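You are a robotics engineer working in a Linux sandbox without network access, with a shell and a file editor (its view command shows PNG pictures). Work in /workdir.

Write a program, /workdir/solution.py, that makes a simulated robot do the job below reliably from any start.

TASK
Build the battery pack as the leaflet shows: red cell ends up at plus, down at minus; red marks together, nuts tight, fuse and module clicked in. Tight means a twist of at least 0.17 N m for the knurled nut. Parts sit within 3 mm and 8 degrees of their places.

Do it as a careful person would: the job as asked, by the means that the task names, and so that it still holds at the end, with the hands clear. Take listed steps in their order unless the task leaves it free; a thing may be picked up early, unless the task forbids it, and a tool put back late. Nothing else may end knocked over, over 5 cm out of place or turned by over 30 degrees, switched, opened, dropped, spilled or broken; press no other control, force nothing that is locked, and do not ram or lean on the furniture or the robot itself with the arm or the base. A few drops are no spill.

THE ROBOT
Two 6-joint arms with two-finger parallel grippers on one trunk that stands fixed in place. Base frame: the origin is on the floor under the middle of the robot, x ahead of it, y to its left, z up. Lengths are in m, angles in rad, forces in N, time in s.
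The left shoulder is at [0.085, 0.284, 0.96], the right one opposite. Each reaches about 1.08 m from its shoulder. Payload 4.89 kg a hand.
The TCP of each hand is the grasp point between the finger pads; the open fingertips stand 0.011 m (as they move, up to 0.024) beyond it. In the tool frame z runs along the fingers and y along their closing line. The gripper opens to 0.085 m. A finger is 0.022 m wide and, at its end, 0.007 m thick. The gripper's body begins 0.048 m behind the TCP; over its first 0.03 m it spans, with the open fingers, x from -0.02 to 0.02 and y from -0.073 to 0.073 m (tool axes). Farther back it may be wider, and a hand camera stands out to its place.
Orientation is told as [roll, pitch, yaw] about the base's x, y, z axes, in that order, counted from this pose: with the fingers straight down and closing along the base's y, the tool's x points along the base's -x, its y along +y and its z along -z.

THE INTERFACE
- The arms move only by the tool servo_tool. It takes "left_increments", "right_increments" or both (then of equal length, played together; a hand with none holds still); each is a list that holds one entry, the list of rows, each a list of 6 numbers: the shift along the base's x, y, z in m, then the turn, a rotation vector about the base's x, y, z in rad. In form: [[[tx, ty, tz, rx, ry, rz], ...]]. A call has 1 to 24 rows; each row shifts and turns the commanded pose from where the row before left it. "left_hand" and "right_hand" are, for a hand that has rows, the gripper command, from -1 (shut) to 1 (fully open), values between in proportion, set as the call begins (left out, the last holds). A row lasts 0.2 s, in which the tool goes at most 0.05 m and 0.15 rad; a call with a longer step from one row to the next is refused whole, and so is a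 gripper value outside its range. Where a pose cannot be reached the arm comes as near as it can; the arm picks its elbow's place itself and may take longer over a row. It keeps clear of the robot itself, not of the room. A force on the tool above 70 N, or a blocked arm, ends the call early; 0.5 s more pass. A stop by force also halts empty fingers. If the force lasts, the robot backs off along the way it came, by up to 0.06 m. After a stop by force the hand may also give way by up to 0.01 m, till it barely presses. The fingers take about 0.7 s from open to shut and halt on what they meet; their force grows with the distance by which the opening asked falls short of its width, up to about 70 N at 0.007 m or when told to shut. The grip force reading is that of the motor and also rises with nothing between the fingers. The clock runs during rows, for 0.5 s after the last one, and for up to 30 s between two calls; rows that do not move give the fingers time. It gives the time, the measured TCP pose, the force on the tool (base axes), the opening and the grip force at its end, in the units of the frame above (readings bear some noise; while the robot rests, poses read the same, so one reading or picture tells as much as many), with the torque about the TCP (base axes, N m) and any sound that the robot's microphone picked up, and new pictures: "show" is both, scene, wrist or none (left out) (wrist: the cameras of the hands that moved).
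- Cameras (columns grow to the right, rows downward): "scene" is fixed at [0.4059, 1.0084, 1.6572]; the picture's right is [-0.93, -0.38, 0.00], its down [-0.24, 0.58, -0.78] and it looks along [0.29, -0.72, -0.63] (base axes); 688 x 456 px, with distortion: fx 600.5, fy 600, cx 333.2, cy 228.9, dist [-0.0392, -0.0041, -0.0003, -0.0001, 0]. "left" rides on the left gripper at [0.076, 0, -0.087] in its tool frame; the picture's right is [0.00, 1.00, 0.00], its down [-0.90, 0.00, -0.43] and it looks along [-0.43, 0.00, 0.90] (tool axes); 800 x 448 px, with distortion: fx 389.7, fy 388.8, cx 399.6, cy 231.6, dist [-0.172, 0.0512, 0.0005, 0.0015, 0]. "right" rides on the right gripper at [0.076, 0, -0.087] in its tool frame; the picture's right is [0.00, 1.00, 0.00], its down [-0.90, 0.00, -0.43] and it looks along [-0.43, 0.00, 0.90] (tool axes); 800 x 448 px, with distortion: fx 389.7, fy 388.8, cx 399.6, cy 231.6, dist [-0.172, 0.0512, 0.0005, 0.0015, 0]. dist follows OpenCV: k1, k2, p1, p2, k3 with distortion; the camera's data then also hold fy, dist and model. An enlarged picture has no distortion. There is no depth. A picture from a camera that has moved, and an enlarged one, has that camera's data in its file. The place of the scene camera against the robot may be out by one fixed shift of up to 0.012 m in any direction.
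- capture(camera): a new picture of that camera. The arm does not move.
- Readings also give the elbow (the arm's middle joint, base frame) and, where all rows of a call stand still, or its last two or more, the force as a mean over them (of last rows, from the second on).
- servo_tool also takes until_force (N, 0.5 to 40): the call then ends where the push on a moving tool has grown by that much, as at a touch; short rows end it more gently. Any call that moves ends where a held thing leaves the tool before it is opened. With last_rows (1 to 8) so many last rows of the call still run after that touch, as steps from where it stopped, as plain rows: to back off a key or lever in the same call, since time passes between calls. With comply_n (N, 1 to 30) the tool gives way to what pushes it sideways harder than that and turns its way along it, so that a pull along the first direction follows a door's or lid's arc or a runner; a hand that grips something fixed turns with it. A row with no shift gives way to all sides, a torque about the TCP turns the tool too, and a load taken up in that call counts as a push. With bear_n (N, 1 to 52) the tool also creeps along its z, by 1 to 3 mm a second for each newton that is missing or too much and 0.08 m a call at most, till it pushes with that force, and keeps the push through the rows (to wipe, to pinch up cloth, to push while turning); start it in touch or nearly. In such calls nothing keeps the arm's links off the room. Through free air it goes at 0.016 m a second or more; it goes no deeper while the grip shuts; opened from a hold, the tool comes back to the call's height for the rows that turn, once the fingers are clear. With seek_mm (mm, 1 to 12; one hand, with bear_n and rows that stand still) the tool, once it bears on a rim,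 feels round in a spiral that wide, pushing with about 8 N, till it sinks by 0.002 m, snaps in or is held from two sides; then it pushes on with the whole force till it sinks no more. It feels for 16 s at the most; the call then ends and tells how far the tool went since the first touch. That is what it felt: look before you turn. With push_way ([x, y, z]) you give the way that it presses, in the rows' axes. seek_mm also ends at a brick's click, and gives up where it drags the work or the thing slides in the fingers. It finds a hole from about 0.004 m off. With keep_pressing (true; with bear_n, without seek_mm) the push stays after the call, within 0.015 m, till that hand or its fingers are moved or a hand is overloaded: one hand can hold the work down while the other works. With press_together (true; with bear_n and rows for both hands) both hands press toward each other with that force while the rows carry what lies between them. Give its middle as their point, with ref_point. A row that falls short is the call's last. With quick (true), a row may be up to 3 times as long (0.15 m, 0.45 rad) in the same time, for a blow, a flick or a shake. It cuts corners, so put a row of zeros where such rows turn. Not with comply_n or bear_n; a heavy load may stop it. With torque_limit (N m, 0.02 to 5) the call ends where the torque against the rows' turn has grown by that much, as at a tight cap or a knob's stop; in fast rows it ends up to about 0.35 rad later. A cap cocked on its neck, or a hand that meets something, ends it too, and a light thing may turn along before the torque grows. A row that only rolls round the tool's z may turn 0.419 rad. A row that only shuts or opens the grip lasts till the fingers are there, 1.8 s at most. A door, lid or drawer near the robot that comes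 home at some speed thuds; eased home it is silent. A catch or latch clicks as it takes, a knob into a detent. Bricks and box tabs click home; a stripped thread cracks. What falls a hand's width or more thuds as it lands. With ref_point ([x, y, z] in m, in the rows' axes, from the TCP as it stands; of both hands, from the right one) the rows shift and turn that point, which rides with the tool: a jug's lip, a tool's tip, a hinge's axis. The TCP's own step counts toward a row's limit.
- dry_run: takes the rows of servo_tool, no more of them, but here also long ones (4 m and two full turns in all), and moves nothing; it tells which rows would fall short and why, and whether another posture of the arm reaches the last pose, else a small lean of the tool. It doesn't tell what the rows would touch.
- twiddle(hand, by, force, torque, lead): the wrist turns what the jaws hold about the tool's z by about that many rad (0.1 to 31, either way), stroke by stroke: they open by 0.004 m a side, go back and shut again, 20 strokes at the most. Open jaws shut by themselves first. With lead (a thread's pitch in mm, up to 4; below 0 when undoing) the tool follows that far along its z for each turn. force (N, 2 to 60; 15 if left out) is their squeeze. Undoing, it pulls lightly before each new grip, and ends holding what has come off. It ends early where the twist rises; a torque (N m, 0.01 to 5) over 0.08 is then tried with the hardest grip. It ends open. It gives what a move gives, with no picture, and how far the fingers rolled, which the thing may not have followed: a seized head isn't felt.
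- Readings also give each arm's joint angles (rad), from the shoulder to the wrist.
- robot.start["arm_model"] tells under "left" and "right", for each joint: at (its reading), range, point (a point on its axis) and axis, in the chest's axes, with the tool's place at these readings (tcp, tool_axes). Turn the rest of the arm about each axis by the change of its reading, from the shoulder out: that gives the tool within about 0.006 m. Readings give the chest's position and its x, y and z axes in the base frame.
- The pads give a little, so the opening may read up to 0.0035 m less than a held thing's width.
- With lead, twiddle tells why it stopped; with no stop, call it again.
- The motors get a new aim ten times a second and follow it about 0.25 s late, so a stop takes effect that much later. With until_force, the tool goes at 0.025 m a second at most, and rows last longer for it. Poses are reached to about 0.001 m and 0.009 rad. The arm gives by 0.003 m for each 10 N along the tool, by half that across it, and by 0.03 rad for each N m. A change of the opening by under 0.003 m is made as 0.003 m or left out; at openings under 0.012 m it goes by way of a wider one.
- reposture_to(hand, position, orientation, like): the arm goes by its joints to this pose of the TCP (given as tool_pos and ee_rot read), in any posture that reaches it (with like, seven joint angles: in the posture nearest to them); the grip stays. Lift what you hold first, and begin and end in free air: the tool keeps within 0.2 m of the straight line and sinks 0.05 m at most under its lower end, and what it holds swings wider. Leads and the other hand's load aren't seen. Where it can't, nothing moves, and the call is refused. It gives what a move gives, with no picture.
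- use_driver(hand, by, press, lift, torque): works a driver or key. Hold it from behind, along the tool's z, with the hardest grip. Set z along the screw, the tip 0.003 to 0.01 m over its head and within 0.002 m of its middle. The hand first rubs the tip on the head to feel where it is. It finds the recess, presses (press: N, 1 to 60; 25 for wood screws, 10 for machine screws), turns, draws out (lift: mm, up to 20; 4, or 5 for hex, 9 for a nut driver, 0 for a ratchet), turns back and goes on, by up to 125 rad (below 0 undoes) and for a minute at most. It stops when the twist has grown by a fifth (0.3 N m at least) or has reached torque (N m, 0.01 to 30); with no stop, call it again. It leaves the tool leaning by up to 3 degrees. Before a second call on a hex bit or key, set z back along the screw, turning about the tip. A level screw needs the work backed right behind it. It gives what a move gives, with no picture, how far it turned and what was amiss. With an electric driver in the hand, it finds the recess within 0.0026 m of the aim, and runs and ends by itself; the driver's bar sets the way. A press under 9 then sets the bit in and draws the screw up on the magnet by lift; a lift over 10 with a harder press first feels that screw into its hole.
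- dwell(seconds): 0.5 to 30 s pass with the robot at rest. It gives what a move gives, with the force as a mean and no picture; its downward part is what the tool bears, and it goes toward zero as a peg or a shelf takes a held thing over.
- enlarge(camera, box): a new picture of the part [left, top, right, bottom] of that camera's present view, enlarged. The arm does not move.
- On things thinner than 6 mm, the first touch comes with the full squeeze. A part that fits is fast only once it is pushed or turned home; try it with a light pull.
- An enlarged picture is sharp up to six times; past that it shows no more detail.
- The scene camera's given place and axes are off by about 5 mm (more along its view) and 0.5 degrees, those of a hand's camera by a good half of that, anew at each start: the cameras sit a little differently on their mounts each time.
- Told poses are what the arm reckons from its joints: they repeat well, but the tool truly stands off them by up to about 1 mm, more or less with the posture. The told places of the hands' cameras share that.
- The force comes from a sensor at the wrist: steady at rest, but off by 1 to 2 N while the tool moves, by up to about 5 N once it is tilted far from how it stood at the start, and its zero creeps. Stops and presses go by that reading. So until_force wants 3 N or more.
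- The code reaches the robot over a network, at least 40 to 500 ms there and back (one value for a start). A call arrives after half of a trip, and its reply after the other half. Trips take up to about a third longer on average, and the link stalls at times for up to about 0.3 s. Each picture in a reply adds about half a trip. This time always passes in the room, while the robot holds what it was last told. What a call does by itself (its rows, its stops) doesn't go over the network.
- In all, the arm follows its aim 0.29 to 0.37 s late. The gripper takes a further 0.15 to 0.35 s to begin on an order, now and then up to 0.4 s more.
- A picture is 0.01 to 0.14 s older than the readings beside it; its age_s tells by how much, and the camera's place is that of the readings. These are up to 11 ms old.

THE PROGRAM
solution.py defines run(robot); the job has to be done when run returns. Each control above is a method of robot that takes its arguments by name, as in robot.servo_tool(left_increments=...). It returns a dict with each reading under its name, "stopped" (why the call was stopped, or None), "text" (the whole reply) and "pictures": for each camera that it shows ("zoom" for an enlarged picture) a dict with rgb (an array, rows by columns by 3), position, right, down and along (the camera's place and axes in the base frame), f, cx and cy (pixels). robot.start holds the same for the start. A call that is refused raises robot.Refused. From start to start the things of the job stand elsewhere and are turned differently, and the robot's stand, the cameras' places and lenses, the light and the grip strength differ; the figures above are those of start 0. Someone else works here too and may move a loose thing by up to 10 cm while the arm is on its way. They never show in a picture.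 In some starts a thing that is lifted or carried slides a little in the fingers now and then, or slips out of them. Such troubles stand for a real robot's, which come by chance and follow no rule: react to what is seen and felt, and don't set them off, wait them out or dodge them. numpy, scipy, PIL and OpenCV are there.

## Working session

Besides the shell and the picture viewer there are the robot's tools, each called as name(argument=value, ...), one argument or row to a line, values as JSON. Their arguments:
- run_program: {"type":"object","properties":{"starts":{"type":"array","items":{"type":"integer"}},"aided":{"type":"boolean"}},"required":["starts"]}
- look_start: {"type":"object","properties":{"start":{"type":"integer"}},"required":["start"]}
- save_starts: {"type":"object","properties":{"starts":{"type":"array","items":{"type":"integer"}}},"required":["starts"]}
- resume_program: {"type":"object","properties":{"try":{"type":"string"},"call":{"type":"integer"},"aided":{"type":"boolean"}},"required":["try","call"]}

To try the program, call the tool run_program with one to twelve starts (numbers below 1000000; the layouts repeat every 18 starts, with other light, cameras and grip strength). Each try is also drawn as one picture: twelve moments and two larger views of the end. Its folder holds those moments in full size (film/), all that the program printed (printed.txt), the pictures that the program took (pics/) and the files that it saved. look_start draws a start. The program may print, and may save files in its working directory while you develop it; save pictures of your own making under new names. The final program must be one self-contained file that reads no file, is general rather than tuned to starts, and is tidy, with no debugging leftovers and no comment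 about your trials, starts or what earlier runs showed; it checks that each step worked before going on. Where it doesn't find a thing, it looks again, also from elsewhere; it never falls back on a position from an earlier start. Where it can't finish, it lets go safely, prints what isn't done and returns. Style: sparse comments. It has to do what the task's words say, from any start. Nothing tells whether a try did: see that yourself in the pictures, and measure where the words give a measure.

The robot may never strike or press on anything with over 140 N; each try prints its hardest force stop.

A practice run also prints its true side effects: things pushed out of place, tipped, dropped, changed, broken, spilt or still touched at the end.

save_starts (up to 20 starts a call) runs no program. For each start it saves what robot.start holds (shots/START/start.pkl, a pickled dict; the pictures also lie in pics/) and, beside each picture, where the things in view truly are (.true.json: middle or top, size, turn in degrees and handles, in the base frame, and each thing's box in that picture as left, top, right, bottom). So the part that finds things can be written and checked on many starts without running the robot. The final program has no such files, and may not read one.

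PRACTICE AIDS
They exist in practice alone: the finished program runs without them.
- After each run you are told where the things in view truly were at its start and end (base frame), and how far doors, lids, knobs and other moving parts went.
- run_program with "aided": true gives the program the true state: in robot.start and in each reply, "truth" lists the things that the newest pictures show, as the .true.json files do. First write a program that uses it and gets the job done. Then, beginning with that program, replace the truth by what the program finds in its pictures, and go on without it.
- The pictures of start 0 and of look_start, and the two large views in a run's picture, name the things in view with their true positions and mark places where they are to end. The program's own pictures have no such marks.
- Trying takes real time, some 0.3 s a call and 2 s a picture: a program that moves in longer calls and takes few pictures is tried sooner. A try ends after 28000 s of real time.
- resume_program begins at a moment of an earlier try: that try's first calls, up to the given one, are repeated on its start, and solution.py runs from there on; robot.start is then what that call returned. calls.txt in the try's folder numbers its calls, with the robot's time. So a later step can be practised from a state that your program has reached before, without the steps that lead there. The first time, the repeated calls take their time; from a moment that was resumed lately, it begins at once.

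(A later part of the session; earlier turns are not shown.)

```bash
cd /workdir && cat src/35_find.py
```

```text
# ---------------------------------------------------------------- finding things

HUES = {'red': (-2, 13, 0.42), 'orange': (24, 13, 0.5), 'yellow': (53, 14, 0.47), 'green': (135, 36, 0.26),
        'blue': (222, 16, 0.55), 'purple': (268, 26, 0.27)}
SURE = 0.6


def ramp(values, middle, width):
    return np.clip((values - middle) / width + 0.5, 0, 1)


def colour_map(view, colour):
    if colour not in view.maps:
        if colour == 'any colour':
            result = np.max([colour_map(view, hue) for hue in HUES], 0)
        elif colour == 'cell':
            result = cv2.morphologyEx(np.maximum(colour_map(view, 'green'), colour_map(view, 'red')), cv2.MORPH_CLOSE, np.ones((7, 7)))
        else:
            hue, saturation, value = cv2.split(cv2.cvtColor(view.smooth / 255, cv2.COLOR_RGB2HSV))
            if colour in HUES:
                middle, half, least = HUES[colour]
                result = ramp(-np.abs((hue - middle + 180) % 360 - 180), -half, 6) * ramp(saturation, least, 0.14) * ramp(value, 0.14, 0.08)
            elif colour == 'dark':
                result = ramp(-value, -0.45, 0.15) * ramp(-saturation * value, -0.13, 0.06)
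            else:
                result = ramp(value, 0.5, 0.25) * ramp(-saturation, -0.16 if colour == 'pale' else -0.25, 0.1)
            result = np.rint(255 * result).astype(np.uint8)
        view.maps[colour] = result
    return view.maps[colour]


def colour_at(view, colour, pixels):
    if colour.startswith('not '):
        return 1 - colour_at(view, colour[4:], pixels)
    return sample(colour_map(view, colour), pixels) / 255


def uncovered(view, things, margin=3):
    """1 where the picture shows none of these things, nor the fingers."""
    free = np.ones(view.rgb.shape[:2], np.uint8)
    for pieces, pose in [*view.blockers, *things]:
        for piece in pieces:
            points = apply(pose, piece.points)
            points = points[(points - view.eye) @ view.pose[:3, 2] > 0.01]
            if piece.planes is not None and len(points) > 2:
                cv2.fillConvexPoly(free, cv2.convexHull(np.clip(view.project(points), -4000, 4000).astype(np.int32)), 0)
    return cv2.erode(free, np.ones((2 * margin + 1,) * 2, np.uint8))


def level_at(pack, point):
    x, y, _ = np.moveaxis(apply(inverse(pack), point) / MM, -1, 0)
    on_board = (x > BOARD[0][0]) & (x < BOARD[0][1]) & (y > BOARD[1][0]) & (y < BOARD[1][1])
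    return pack[2, 3] + np.where(on_board, MAT, TABLE) * MM


class Survey:
    """Pictures of a stretch of the bench, laid over each other on a level grid."""

    def __init__(self, views, ground, step, known=()):
        self.views, self.ground, self.step = views, ground, step
        self.across = unit(ground[1, 0] - ground[0, 0]), unit(ground[0, 1] - ground[0, 0])
        self.free = [uncovered(view, known) for view in views]
        self.layers = {}

    @classmethod
    def over(cls, views, pack, xs, ys, step, known=()):
        x, y = np.meshgrid(np.arange(*xs, step), np.arange(*ys, step), indexing='ij')
        ground = apply(pack, np.stack([x, y, 0 * x], -1))
        ground[..., 2] = level_at(pack, ground)
        return cls(views, ground, step, known)

    def sights(self, height):
        """For each picture the spots that it shows at this height, their pixels and their weights."""
        if height not in self.layers:
            points = self.ground + Z * height
            self.layers[height] = []
            for view, free in zip(self.views, self.free):
                pixels = view.project(points).astype(np.float32)
                shown = view.inside(pixels) & (sample(free, pixels) > 0)
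                to = points[shown] - view.eye
                self.layers[height].append((view, shown, pixels[shown], ((to[:, 2] ** 2 / (to ** 2).sum(1)) ** 2).astype(np.float32)))
        return self.layers[height]

    def blend(self, height, read, least_weight):
        total, weights = np.zeros((2, *self.ground.shape[:2]), np.float32)
        for view, shown, pixels, weight in self.sights(height):
            if len(pixels):
                total[shown] += read(view, pixels) * weight
                weights[shown] += weight
        return total / (weights + least_weight)

    def layer(self, colour, height):
        height = round(height / (4 * MM)) * 4 * MM
        if (colour, height) not in self.layers:
            self.layers[colour, height] = self.blend(height, lambda view, pixels: colour_at(view, colour, pixels), 0.02)
        return self.layers[colour, height]

    def proposals(self, part, count):
        """The likeliest poses of a coloured part, the best for each spot and way of lying."""
        found = []
        for lie in part.rests:
            upright = abs(lie[2, 2]) > 0.9
            first = apply(lie, part.probes[0][1])
            spots = np.argwhere(ndimage.maximum_filter(self.layer(part.probes[0][0], first[:, 2].mean()) > 0.4,
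                                                       2 * int(np.hypot(*first.T[:2]).min() / self.step) + 5))
            if not len(spots):
                continue
            yaws = [0] if part.round and upright else range(0, 360, 6 if part.radius > 0.05 else 12)
            scores = np.ones((len(yaws), len(spots)))
            for row, yaw in enumerate(yaws):
                for colour, points in part.probes:
                    total = 0
                    for point in apply(turn(Z, yaw) @ lie, points):
                        at = np.clip(spots + np.rint([point @ way / self.step for way in self.across]).astype(int), 0, np.array(self.ground.shape[:2]) - 1)
                        total = total + self.layer(colour, point[2])[at[:, 0], at[:, 1]]
                    scores[row] *= 0.1 + 0.9 * total / len(points)
            best = scores.max(0) ** (2 / len(part.probes))
            for _ in range(count):
                k = best.argmax()
                if best[k] < 0.3:
                    break
                found.append((best[k], shift(*self.ground[tuple(spots[k])]) @ turn(Z, yaws[scores[:, k].argmax()]) @ lie))
                best[np.linalg.norm(spots - spots[k], axis=1) * self.step < max(0.5 * part.radius, 0.016)] = 0
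        return sorted(found, key=lambda entry: -entry[0])

    def oddities(self, count):
        """Spots with sharp, curved edges that no known thing accounts for, in each picture that shows them."""
        energy = {}
        for view, free in zip(self.views, self.free):
            picture = np.log(view.smooth + 60)
            sharp = picture - cv2.GaussianBlur(picture, (0, 0), 3)
            du, dv = (np.clip(cv2.Sobel(sharp, -1, *order) / 8, -0.04, 0.04) * free[..., None] for order in ((1, 0), (0, 1)))
            width = 5 * MM / view.pixel_size(view.on_level(view.middle, self.ground[0, 0, 2]))
            uu, uv, vv = (cv2.GaussianBlur((a * b).mean(2), (0, 0), width) for a, b in ((du, du), (du, dv), (dv, dv)))
            energy[view] = np.maximum((uu + vv) / 2 - np.hypot((uu - vv) / 2, uv), 0) ** 0.25
        odd = np.max([self.blend(height * MM, lambda view, pixels: sample(energy[view], pixels), 0.1) for height in (8, 20)], 0)
        odd = ndimage.gaussian_filter(100 * odd ** 2, 3 * MM / self.step)
        peaks = np.argwhere((odd == ndimage.maximum_filter(odd, int(20 * MM / self.step))) & (odd > 0.1))
        peaks = sorted(peaks, key=lambda at: -odd[tuple(at)])[:count]
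        return [(odd[tuple(at)], self.ground[tuple(at)]) for at in peaks]


def best_views(views, point, count, others=()):
    near = point + np.array([[0, 0, 0], [8, 8, 0], [8, -8, 0], [-8, 8, 0], [-8, -8, 0]]) * MM
    worth = [view.shows(near, others).mean() ** 2 * unit(view.eye - point)[2] / view.pixel_size(point) for view in views]
    return [views[k] for k in np.argsort(worth)[::-1][:count] if worth[k] > 0.3 * max(worth) > 0]


def coloured(part, pose, views, others=()):
    """The share of the part's coloured contour that has the right colour on its inner side."""
    shares = {}
    for view in views:
        points, normals, index = outline(part.pieces, pose, view, others)
        for i in np.unique(index):
            if part.pieces[i].colour in HUES:
                pixels = view.project(apply(pose, points[index == i])) - normals[index == i] * 2 * MM / view.pixel_size(pose[:3, 3])
                shares.setdefault(part.pieces[i].colour, []).extend(colour_at(view, part.pieces[i].colour, pixels))
    return np.mean([np.mean(values) for values in shares.values()]) if shares else 0.0


def nearby(things, point, reach=0.16):
    return [(pieces, pose) for pieces, pose in things if np.linalg.norm(pose[:3, 3] - point) < reach or pieces is FITTINGS.pieces]


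def likeness(part, pose, quality, views, others):
    return np.sqrt(quality * coloured(part, pose, views, others)) if part.probes else quality


def search(part, guess, views, rises, others):
    """The best fit near a guess that may be off by a centimetre, by some turn and by these heights: (likeness, pose)."""
    def shown(pose):
        return sum(len(outline(part.pieces, pose, view, others)[0]) for view in views) + 1

    def support(fits):
        return max(quality * shown(pose) for pose, quality in fits)

    spread = 3, 3, 3 if len(views) > 1 else 1, 3, 3, 5
    offsets = np.array(grid_of(np.arange(-9, 9.1), np.arange(-9, 9.1), rises)) * MM
    yaws = [0] if part.round and abs(guess[2, 2]) > 0.99 else np.arange(-4, 5) * (0.025 if part.radius > 0.05 else 0.06)
    scanned = [scan(part.pieces, nudge(guess, np.r_[np.zeros(5), yaw]), views, offsets, others) for yaw in yaws]
    fits = [fit(part.pieces, start, views, spread, reach * MM, others=others)
            for start, reach in ((guess, 4.5), (max(scanned, key=lambda entry: entry[0])[1], 2.5))]
    for other in part.lookalikes:
        turned = [fit(part.pieces, pose @ other, views, spread, 2 * MM, others=others) for pose, _ in fits]
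        if support(turned) > 1.12 * support(fits):
            fits = turned
    most = max(shown(pose) for pose, _ in fits)
    return max(((likeness(part, pose, quality * shown(pose) / most, views, others), pose) for pose, quality in fits), key=lambda entry: entry[0])


def tipped(part, worth, pose, views, others):
    """Improves a middling find by tipping it, for a part that leans on something: (likeness, pose)."""
    offsets = np.array(grid_of(np.arange(-9, 9.1), np.arange(-9, 9.1), (-4, 0, 4, 8))) * MM
    while 0.3 < worth < 0.65:
        guesses = [scan(part.pieces, nudge(pose, np.r_[0, 0, 0, 0.16 * np.cos(way), 0.16 * np.sin(way), 0]), views, offsets, others)
                   for way in np.arange(8) * np.pi / 4]
        fits = [fit(part.pieces, guess, views, (3, 3, 3, 5, 5, 5), 3 * MM, others=others)
                for _, guess in sorted(guesses, key=lambda entry: -entry[0])[:3]]
        better, leaning = max(((likeness(part, *entry, views, others), entry[0]) for entry in fits), key=lambda entry: entry[0])
        if better < worth + 0.05:
            break
        worth, pose = better, leaning
    return worth, pose


def patches(survey, colour, known):
    """The middles of the patches of this colour that no known thing accounts for, the biggest first."""
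    heights = np.arange(4, 37, 4) * MM
    labels = ndimage.label([survey.layer(colour, height) > 0.6 for height in heights])[0]
    sizes = np.bincount(labels.ravel())[1:]
    for k in np.argsort(-sizes)[:(sizes > 40).sum()]:
        level, *at = np.nonzero(labels == k + 1)
        spot = (survey.ground[tuple(at)] + heights[level, None] * Z).mean(0)
        if all(piece.planes is None or piece.gap(apply(inverse(pose), spot)) > 0 for pieces, pose in nearby(known, spot) for piece in pieces):
            yield spot


def tumbled(part, survey, known):
    """Seeks a small coloured part in any attitude, as it may have fallen: [(likeness, pose)], if it is found."""
    colour, probes = part.probes[0]
    lies = [turn(Z, yaw) @ turn(Y, tilt) @ turn(Z, spin) @ shift(*-probes.mean(0)) for tilt in range(0, 181, 30)
            for spin in (range(-60, 91, 30) if tilt % 180 and not part.round else [0]) for yaw in range(0, 360, 15)]
    offsets = np.array(grid_of(*[np.arange(-6, 6.1, 1.5)] * 2, np.arange(-9, 6.1, 3))) * MM
    for spot in itertools.islice(patches(survey, colour, known), 5):
        others = nearby(known, spot)
        if views := best_views(survey.views, spot, 3, others):
            scanned = sorted((scan(part.pieces, shift(*spot) @ lie, views, offsets) for lie in lies), key=lambda entry: -entry[0])
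            fits = [fit(part.pieces, guess, views, (3, 3, 3, 10, 10, 10), 3 * MM, others=others) for _, guess in scanned[:16]]
            guess = max(fits, key=lambda entry: likeness(part, *entry, views, others))[0]
            worth, pose = tipped(part, *search(part, guess, views, [0], others), views, others)
            if worth > SURE and in_plain_sight(part, pose, views, others):
                return [(worth, pose)]
    return []


def in_plain_sight(part, pose, views, others):
    return max(view.shows(apply(pose, part.cloud[::5]), others).mean() for view in views) > 0.5


def is_known(part, pose, known):
    return any(pieces is part.pieces and distance(pose, other) < 0.014 for pieces, other in known)


def distinct(part, finds, known):
    kept = []
    for worth, pose in sorted(finds, key=lambda entry: -entry[0]):
        if worth > 0.45 and not is_known(part, pose, known) and not any(overlap(part, pose, part, other) for _, other in kept):
            kept.append((worth, pose))
    return kept


def recognise(part, survey, count, known=()):
    """Up to count poses of a coloured part that the pictures bear out, besides the known ones."""
    finds = []
    for _, guess in survey.proposals(part, count + 3 + sum(pieces is part.pieces for pieces, _ in known)):
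        if is_known(part, guess, known) or any(worth > SURE and overlap(part, guess, part, pose) for worth, pose in finds):
            continue
        others = nearby(known, guess[:3, 3])
        if views := best_views(survey.views, guess[:3, 3], 3, others):
            worth, pose = tipped(part, *search(part, guess, views, (-10, -5, 0, 5, 10), others), views, others)
            if in_plain_sight(part, pose, views, others):
                finds.append((worth, pose))
    sure = [(part.pieces, pose) for worth, pose in distinct(part, finds, known) if worth > SURE]
    if len(sure) < count and part in (CELL, *PLUGS):
        finds += tumbled(part, survey, [*known, *sure])
        note('tumbled', part.name, [(round(worth, 2), show(pose)) for worth, pose in distinct(part, finds, known)[len(sure):]])
    return distinct(part, finds, known)[:count]


def overlap(part, pose, other, other_pose, depth=1.2 * MM):
    if distance(pose, other_pose) > part.radius + other.radius:
        return False
    points = apply(inverse(other_pose) @ pose, np.vstack([part.cloud, part.cloud * 0.5]))
    return distance(pose, other_pose) < 0.012 or any(piece.planes is not None and piece.gap(points).min() < -depth for piece in other.pieces)


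def edge_field(view, point):
    """For each pixel the cosine and sine of twice its edge's direction; zero where there is no edge."""
    width = max(round(0.7 * MM / view.pixel_size(point)), 1)
    if width not in view.maps:
        picture = cv2.GaussianBlur(view.smooth, (0, 0), 0.8 * np.sqrt(width ** 2 - 0.99))
        du, dv = (cv2.Sobel(picture, -1, *order) * width / 8 for order in ((1, 0), (0, 1)))
        uu, uv, vv = ((a * b).mean(2) for a, b in ((du, du), (du, dv), (dv, dv)))
        usual = cv2.blur(uu + vv, (6 * width + 1,) * 2)
        view.maps[width] = np.dstack([uu - vv, 2 * uv]) / (0.5 * (uu + vv) + usual + 8)[..., None]
    return view.maps[width]


def scan(pieces, guess, views, offsets, others=()):
    """The offset of the guess at which its contours lie best on the pictures' edges: (score, pose)."""
    scores, count = np.zeros(len(offsets)), 20
    for view in views:
        points, normals, _ = outline(pieces, guess, view, others)
        if len(points):
            moves = view.project(guess[:3, 3] + offsets) - view.project(guess[:3, 3])
            field = sample(edge_field(view, guess[:3, 3]), view.project(apply(guess, points)) + moves[:, None])
            scores += field[..., 0] @ (normals[:, 0] ** 2 - normals[:, 1] ** 2) + field[..., 1] @ (2 * normals[:, 0] * normals[:, 1])
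            count += len(points)
    return scores.max() / count, shift(*offsets[scores.argmax()]) @ guess


def colourless(part, pose, views):
    points = apply(pose, part.cloud)
    return 1 - np.mean([colour_at(view, 'any colour', view.project(points)).mean() for view in views])


def identify(ground, views, others=(), parts=PLAIN):
    """Which of the plain round parts lies at this spot, and how: (quality, part, pose)."""
    tried = [(0.0, NUT, shift(*ground))]
    for part in parts if views else ():
        for lie in part.rests:
            tilt = angle(lie[:3, 2], Z)
            yaws = [0] if tilt < 1 else range(90, 270, 15) if tilt > 89 else range(0, 360, 30)
            across = np.arange(-1, 1.01, 0.125) * max(10 * MM, 1.1 * lie[2, 3] if tilt < 89 else part.radius)
            offsets = np.array(grid_of(across, across, np.array((-2, 1, 4) if tilt > 89 else (0, 2) if tilt < 1 else (-7, -3, 1, 5)) * MM))
            scanned = [scan(part.pieces, shift(*ground) @ turn(Z, yaw) @ lie, views, offsets, others) for yaw in yaws]
            for _, guess in sorted(scanned, key=lambda entry: -entry[0])[:2]:
                pose, quality = fit(part.pieces, guess, views, (3, 3, 3, 10, 10, 10), 2.5 * MM, others=others)
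                edges = max(scan(part.pieces, pose, views, np.zeros((1, 3)), others)[0], 0)
                tried.append((np.sqrt(quality * edges) * min(1.4 * colourless(part, pose, views), 1), part, pose))
    return max(tried, key=lambda entry: entry[0])


def track(pieces, guess, views, spread, axes=np.eye(3), others=()):
    """Like fit, after a search along the first two axes, as wide as one and a half times their spread."""
    offsets = np.array(grid_of(*[np.linspace(-1.5, 1.5, 2 * int(min(4 * s, 12)) + 1) * s * MM for s in spread[:2]], [0])) @ axes.T
    return fit(pieces, scan(pieces, guess, views, offsets, others)[1], views, spread, 1.8 * MM, axes, others)


def slid_to(pieces, guess, view):
    """Where a thing stands that may have slid some centimetres on the level; the guess, unless the picture is clear about it."""
    stands = np.array(grid_of(range(-48, 49, 16), range(-48, 49, 16), [0])) * MM
    offsets = np.array(grid_of(range(-8, 9), range(-8, 9), [0])) * MM
    scanned = sorted((scan(pieces, shift(*stand) @ guess, [view], offsets) for stand in stands), key=lambda entry: -entry[0])
    steady, *moved = (fit(pieces, start, [view], (3, 3, 0, 0, 0, 3)) for start in [guess, *(pose for _, pose in scanned[:4])])
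    pose, quality = max((steady[0], steady[1] + 0.15), *moved, key=lambda entry: entry[1])
    return pose if quality > 0.5 else guess


def in_fingers(part, tool, grasp, view, others=(), cant=1.5):
    """The pose of a held part, which may have slid, swung or canted between the pads, and the quality of that fit."""
    axes, spread = tool[:3, :3], (1.5, 0.6, 1.5, 1.5, 2, 1)
    tries = [track(part.pieces, tool @ turn(X, a) @ grasp, [view], (0.8, *spread[1:]), axes, others) for a in np.arange(-cant, cant + 1, 1.5)]
    steady, quality = max(tries, key=lambda entry: entry[1] - 4.5 / cant * np.linalg.norm(between(tool @ grasp, entry[0])[3:]))
    offsets = np.array(grid_of(np.arange(-10, 10.1, 0.4), (-0.4, 0, 0.4), [0])) * MM @ axes.T
    guesses = [scan(part.pieces, tool @ shift(z=slid * MM) @ turn(Y, tilt) @ inverse(tool) @ steady, [view], offsets, others)
               for slid in np.arange(-3, 10, 1.5) for tilt in (-25, -18, -12, -8, -4.5, -2, 0, 2, 4.5, 8, 12, 18, 25)]
    fits = [fit(part.pieces, guess, [view], spread, 1.5 * MM, axes, others) for _, guess in sorted(guesses, key=lambda entry: -entry[0])[:8]]
    slid = max(fits, key=lambda entry: entry[1] - 8 * distance(entry[0], steady))
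    return slid if slid[1] > quality + 0.12 else (steady, quality)


def edge_on(tool, grasp, view):
    """Like in_fingers for a guard held by its faces. Its own hand's camera cannot tell a slide in its plane."""
    normal = Y * np.sign(grasp[1, 0])
    square = frame(grasp[:3, 3] * (1, 0, 1), normal, np.cross(normal, grasp[:3, 1]))
    return track(GUARD.pieces[:1], tool @ square, [view], (0, 1.2, 0, 0.5, 0, 0.5), tool[:3, :3])


def between_pads(pieces, guess, axes, view, others):
    """The pose of a held part that may have slid or swung in the plane of the pads, and the quality of that fit."""
    offsets = np.array(grid_of(np.arange(-14, 14.1, 0.7), [0], np.arange(-14, 14.1, 0.7))) * MM @ axes.T
    guesses = [scan(pieces, nudge(guess, np.r_[0, 0, 0, swing * axes[:, 1]]), [view], offsets, others) for swing in np.radians(np.arange(-15, 15.1, 1.5))]
    starts = [guess] + [pose for _, pose in sorted(guesses, key=lambda entry: -entry[0])[:3]]
    return max((fit(pieces, start, [view], (3, 0.2, 3, 0.2, 3, 0.2), 2 * MM, axes, others) for start in starts), key=lambda entry: entry[1])


def calibrate(views, pack, opening):
    """The camera's offset from its told place, from pictures of the holder and the fingers: (offset, holder pose, quality)."""
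    prior = np.r_[np.full(3, 3 * MM), np.full(3, 0.006), np.full(3, 0.02), 0.0002, 0.0002, 0.05, np.tile([0.0005] * 3 + [0.002] * 3, len(views))]
    strips, tools = finger_strips(opening), [view.blockers[0][1] for view in views]
    views, bare = ([copy.copy(view) for view in views] for _ in range(2))
    for view in bare:
        view.blockers = []

    def unpack(s):
        steps = (s * prior).reshape(-1, 6)
        pose = nudge(pack, steps[1])
        return nudge(np.eye(4), steps[0]), pose, [nudge(pose, step) for step in steps[2:]]

    state = np.zeros(len(prior))
    holders = [fit(HOLDER.pieces, pack, [view], (6, 6, 4, 0.5, 0.5, 3), 8 * MM)[0] for view in views]
    for reach in (1.5 * MM, 1.0 * MM, 0.8 * MM):
        found = [match(HOLDER.pieces, pose, view, reach) for pose, view in zip(holders, views)]
        for tool, view in zip(tools, bare) if state.any() else ():
            found.append(match(strips, fit(strips, tool, [view], (2, 2, 2, 0.5, 0.5, 0.5), 2.5 * MM)[0], view, 0.8 * MM))

        def errors(s):
            offset, _, poses = unpack(s)
            return np.concatenate([misses(pose, view, f, view.told @ offset) for pose, view, f in zip(poses + tools, views * 2, found)])

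        state = improved(errors, np.concatenate([f[3] for f in found]), state, np.geomspace(12 * MM, 0.4 * MM, 10), 0.3 * MM)
        offset, pose, holders = unpack(state)
        for view in views + bare:
            view.pose = view.told @ offset
    return offset, pose, float(np.mean(np.abs(errors(state)) < 0.5 * MM))


def best_calibration(views, pack, opening):
    """Calibrates from several heights of the holder, and again from the best outcome while that improves."""
    best = np.eye(4), pack, -1.0
    while True:
        tries = [calibrate(views, raised(best[1], height * MM), opening) for height in (-8, -4, 0, 4, 8)]
        found = max(tries, key=lambda entry: entry[2])
        if found[2] < best[2] + 0.01:
            return max(found, best, key=lambda entry: entry[2])
        best = found


def plus_marks(pack, views):
    """The two columns of pockets whose mark has a cross bar."""
    def bar(y):
        points = apply(pack, np.array([(-5, y, 0), (5, y, 0)]) * MM)
        values = [sample(view.smooth, view.project(points)).mean(1)[view.shows(points, [(HOLDER.pieces, pack)])] for view in views]
        return np.median(np.concatenate(values))

    return sorted(COLUMNS, key=bar)[2:]
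```

```bash
cd /workdir && ls runs/057_start215/ | head -40; tail -30 runs/057_start215/notes.txt; tail -5 runs/057_start215/calls.txt; cat harness.py
```

```text
calls.txt
ck127.pkl
ck143.pkl
ck159.pkl
ck299.pkl
ck30.pkl
ck335.pkl
ck355.pkl
ck404.pkl
ck420.pkl
ck441.pkl
ck460.pkl
ck491.pkl
ck518.pkl
ck538.pkl
ck616.pkl
ck93.pkl
ck956.pkl
ck988.pkl
film
film.png
fits
notes.txt
pics
printed.txt
solution.py
trace.txt
[1199 2468s] survey ()
[1228 2522s] on pack module 0 False
[1228 2522s] survey ()
[1228 2522s] TROUBLE putting in the module no module was found
[1257 2574s] on pack module 0 False
[1257 2574s] survey ()
[1286 2630s] on pack module 0 False
[1286 2630s] survey ()
[1286 2630s] TROUBLE putting in the module no module was found
[1315 2682s] on pack module 0 False
[1315 2682s] survey ()
[1344 2736s] on pack module 0 False
[1344 2736s] survey ()
[1344 2736s] TROUBLE putting in the module no module was found
[1373 2789s] on pack module 0 False
[1373 2789s] survey ()
[1402 2840s] on pack module 0 False
[1402 2840s] survey ()
[1402 2840s] TROUBLE putting in the module no module was found
[1431 2892s] on pack module 0 False
[1431 2892s] survey ()
[1460 2946s] on pack module 0 False
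[1460 2946s] survey ()
[1460 2946s] TROUBLE putting in the module no module was found
[1489 2995s] on pack module 0 False
[1489 2995s] survey ()
[1518 3048s] on pack module 0 False
[1518 3048s] survey ()
[1518 3048s] TROUBLE putting in the module no module was found
[1519 3052s] REAL {'servo_tool': [1063, 2365, 3052], 'capture': [359, 231, 0], 'enlarge': [97, 56, 0]} cpu 454
1515 3039.5 s enlarge
1516 3045.3 s servo_tool
1517 3047.7 s servo_tool
1518 3047.8 s enlarge
1519 3052.4 s servo_tool
"""dev only: loads src, gives note/show, checkpoints"""
import glob, pickle, copyreg, time, sys, os, traceback
import numpy as np
for f in sorted(glob.glob('/workdir/src/[0-9]*.py')): exec(compile(open(f).read(), f, 'exec'))
np.set_printoptions(precision=1,suppress=True,linewidth=250)
Piece.slack=.0005
STATE={'calls':0,'t':0,'pics':0}
def fmt(x):
    if isinstance(x,(float,np.floating)): return f'{x:.2f}'
    if isinstance(x,(list,tuple)): return '('+' '.join(map(fmt,x))+')'
    return str(x)
def note(*a):
    line=' '.join([f"[{STATE['calls']} {STATE['t']:.0f}s]",*map(fmt,a)])
    if '/runs/' in os.getcwd() or 'workdir' not in os.getcwd():
        with open('notes.txt','a') as f: f.write(line+'\n')
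    else: print(line,flush=True)
def heading(v): return np.degrees(np.arctan2(v[1],v[0]))
def show(p): return '%.4f,%.4f,%.4f/%.0f/%.0f'%(*p[:3,3],angle(p[:3,2],Z),heading(p[:3,2] if abs(p[2,2])<.95 else p[:3,0]))
PARTS={p.name:p for p in KIT}
def part_named(n): return PARTS[n]
copyreg.pickle(Part,lambda p:(part_named,(p.name,)))
_call=Link.call
def call(self,control,**kw):
    r=_call(self,control,**kw); STATE['calls']+=1; STATE['t']=r.get('t',STATE['t'])
    extra={k:v for k,v in r.items() if 'sound' in k or 'hear' in k}
    if extra and any(extra.values()): note('SOUND',extra)
    elif any(w in r.get('text','') for w in ('click','thud','crack','sound')): note('TEXT',odd_text(r))
    return r
Link.call=call
def checkpoint(job,label=''):
    robot,reading=job.link.robot,job.link.reading; job.link.robot=None; job.link.reading={k:v for k,v in reading.items() if k!='pictures'}
    pickle.dump((job,dict(STATE)),open(f"ck{STATE['calls']}.pkl",'wb')); job.link.robot,job.link.reading=robot,reading
    note('CHECKPOINT',label)
def restore(robot,path):
    job,st=pickle.load(open(path,'rb')); STATE.update(st); job.link.robot=robot
    for arm in job.arms: arm.mishaps=Counter()
    if robot:
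        job.link.reading.update(robot.start)
        for arm in job.arms: arm.aim=arm.pose
    return job

def _view_state(v): return {k:x for k,x in v.__dict__.items() if k not in('smooth','maps')}
def _view_set(v,d): v.__dict__.update(d); v.smooth=cv2.GaussianBlur(v.rgb.astype(np.float32),(0,0),0.8); v.maps={}
View.__getstate__=_view_state; View.__setstate__=_view_set
_fit=fit
def fit(pieces,guess,views,spread,*a,**k):
    r=_fit(pieces,guess,views,spread,*a,**k)
    caller=sys._getframe(1)
    if caller.f_code.co_name=='track': caller=sys._getframe(2)
    if caller.f_code.co_name=='edge_on': caller=sys._getframe(3)
    if caller.f_code.co_name=='<genexpr>' and sys._getframe(2).f_code.co_name=='between_pads': caller=sys._getframe(3)
    if STATE.get('record') and '/src/3' not in caller.f_code.co_filename:
        os.makedirs('fits',exist_ok=True); name=next((p.name for p in [*KIT,HOLDER] if p.pieces is pieces),'other')
        n=len(glob.glob(f"fits/{STATE['calls']:04d}_*"))
        pickle.dump((name,pieces,guess,views,spread,a,k,r),open(f"fits/{STATE['calls']:04d}_{n}_{caller.f_code.co_name}_{name}.pkl",'wb'))
    return r
REAL={}
_call2=Link.call
def call2(self,control,**kw):
    t=time.time(); t0=STATE['t']; r=_call2(self,control,**kw); e=REAL.setdefault(control,[0,0,0]); e[0]+=1; e[1]+=time.time()-t; e[2]+=STATE['t']-t0; return r
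Link.call=call2
def timing(): note('REAL',{k:[round(x) for x in v] for k,v in REAL.items()},'cpu',round(time.process_time()))

def odd_text(reply): return ' | '.join(l for l in reply['text'].splitlines() if l and not l.startswith(('left_','right_','chest','t:','stopped')))[:500]
_regard=Job.regard
def regard(self,arm,view,others=(),**k):
    try: _regard(self,arm,view,others,**k)
    finally:
        if STATE.get('zoom') and arm.held.part not in (CELL,PLATE):
            pose=arm.pose@arm.grasp; v=arm.look_at(apply(pose,arm.held.part.cloud)); os.makedirs('fits',exist_ok=True)
            pickle.dump((arm.held.part.name,arm.held.part.pieces,pose,[v],(1.5,.5,1.5,1,2,1),(1.5*MM,arm.pose[:3,:3]),{},(pose,0)),open(f"fits/{STATE['calls']:04d}_z_{arm.held.part.name}.pkl",'wb'))
Job.regard=regard

def whole(robot):
    achieve,prepare=Job.achieve,Job.prepare
    def a(job,seat): achieve(job,seat); checkpoint(job,seat.label)
    def p(job): prepare(job); checkpoint(job,'prepared')
    Job.achieve,Job.prepare=a,p
    try: run(robot)
    finally: timing()
_persist=persist
def persist(label,attempts,step):
    def s(again):
        try: return step(again)
        except Trouble as e: note('TROUBLE',label,e); raise
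    return _persist(label,attempts,s)

def inject(plan,seed):
    """drops parts on purpose on their way to the seat. plan: {seat index: (low, high) share of the way}"""
    rng=np.random.default_rng(seed); align=Job.align
    def a(job,grab,seat):
        k=len(job.built)
        if k in plan:
            low,high=plan.pop(k); arm=grab.arm; home=job.pack@seat.pose@grab.twin@inverse(arm.grasp); travel=Arm.travel
            def t(self,poses):
                if self is not arm or poses is None: return travel(self,poses)
                Arm.travel=travel
                d=np.array([np.linalg.norm((p@arm.grasp-job.pack)[:2,3]) for p in poses]); want=rng.uniform(low,high)
                n=max(int(np.argmin(np.abs(d-want))),0); self.follow(poses[:n+1]); note('INJECTED drop',seat.label,show(inverse(job.pack)@self.pose@self.grasp))
                self.set_opening(self.hold.width+10); self.set_opening(max(self.hold.width-8,0)); raise Trouble('injected')
            Arm.travel=t
        return align(job,grab,seat)
    Job.align=a

_follow=Arm.follow
def follow(self,poses,opening=None):
    try: _follow(self,poses,opening)
    except Trouble as e:
        note('FOLLOW',len(poses),between(self.pose,poses[-1])/MM,self.joints*100,self.solve(poses[-1])[0]*100,self.read('force'),odd_text(self.link.reading)); raise
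Arm.follow=follow

def lay(plan):
    """lays guards down on purpose. plan: {seat index: (x, y, yaw)} in the pack frame"""
    align=Job.align
    def a(job,grab,seat):
        k=len(job.built)
        if k in plan:
            x,y,yaw=plan.pop(k); arm=grab.arm; held=arm.pose@arm.grasp
            goal=shift(*job.pack[:3,3]+(x,y,.012))@turn(Z,yaw)@turn(Y,20)@shift(*-held[:3,3])@held; tool=goal@inverse(arm.grasp)
            job.go(arm,raised(tool,.06)); arm.feel(tool); arm.set_opening(85); arm.line(raised(arm.pose,.06)); arm.held=None
            job.loose=[t for t in job.loose if distance(t.pose,held)>.1 or t.part is not GUARD]; note('INJECTED lay'); raise Trouble('injected')
        return align(job,grab,seat)
    Job.align=a

_call3=Link.call
def call3(self,control,**kw):
    r=_call3(self,control,**kw)
    if control=='servo_tool' and '/runs/' in os.getcwd():
        h='left' if 'left_increments' in kw else 'right'
        chain='<'.join(f.name for f in traceback.extract_stack()[::-1] if '/src/' in f.filename and f.name not in('call','play','<lambda>'))[:60]
        opts={k:v for k,v in kw.items() if 'increments' not in k}
        line=f"[{STATE['calls']} {STATE['t']:.0f}s] {h} {chain} {opts} p={np.round(np.array(r[h+'_tool_pos'])*1000,1)} F={np.array(r[h+'_force'])} w={r[h+'_gripper_width']*1000:.1f} {r['stopped']}"
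        open('trace.txt','a').write(line+'\n')
        s=str(r['stopped'])
        if r['stopped'] and not any(w in s for w in('grew','left the tool','changed by as much')) and 'seek_mm' not in kw: note('STOP',line)
    return r
Link.call=call3
```

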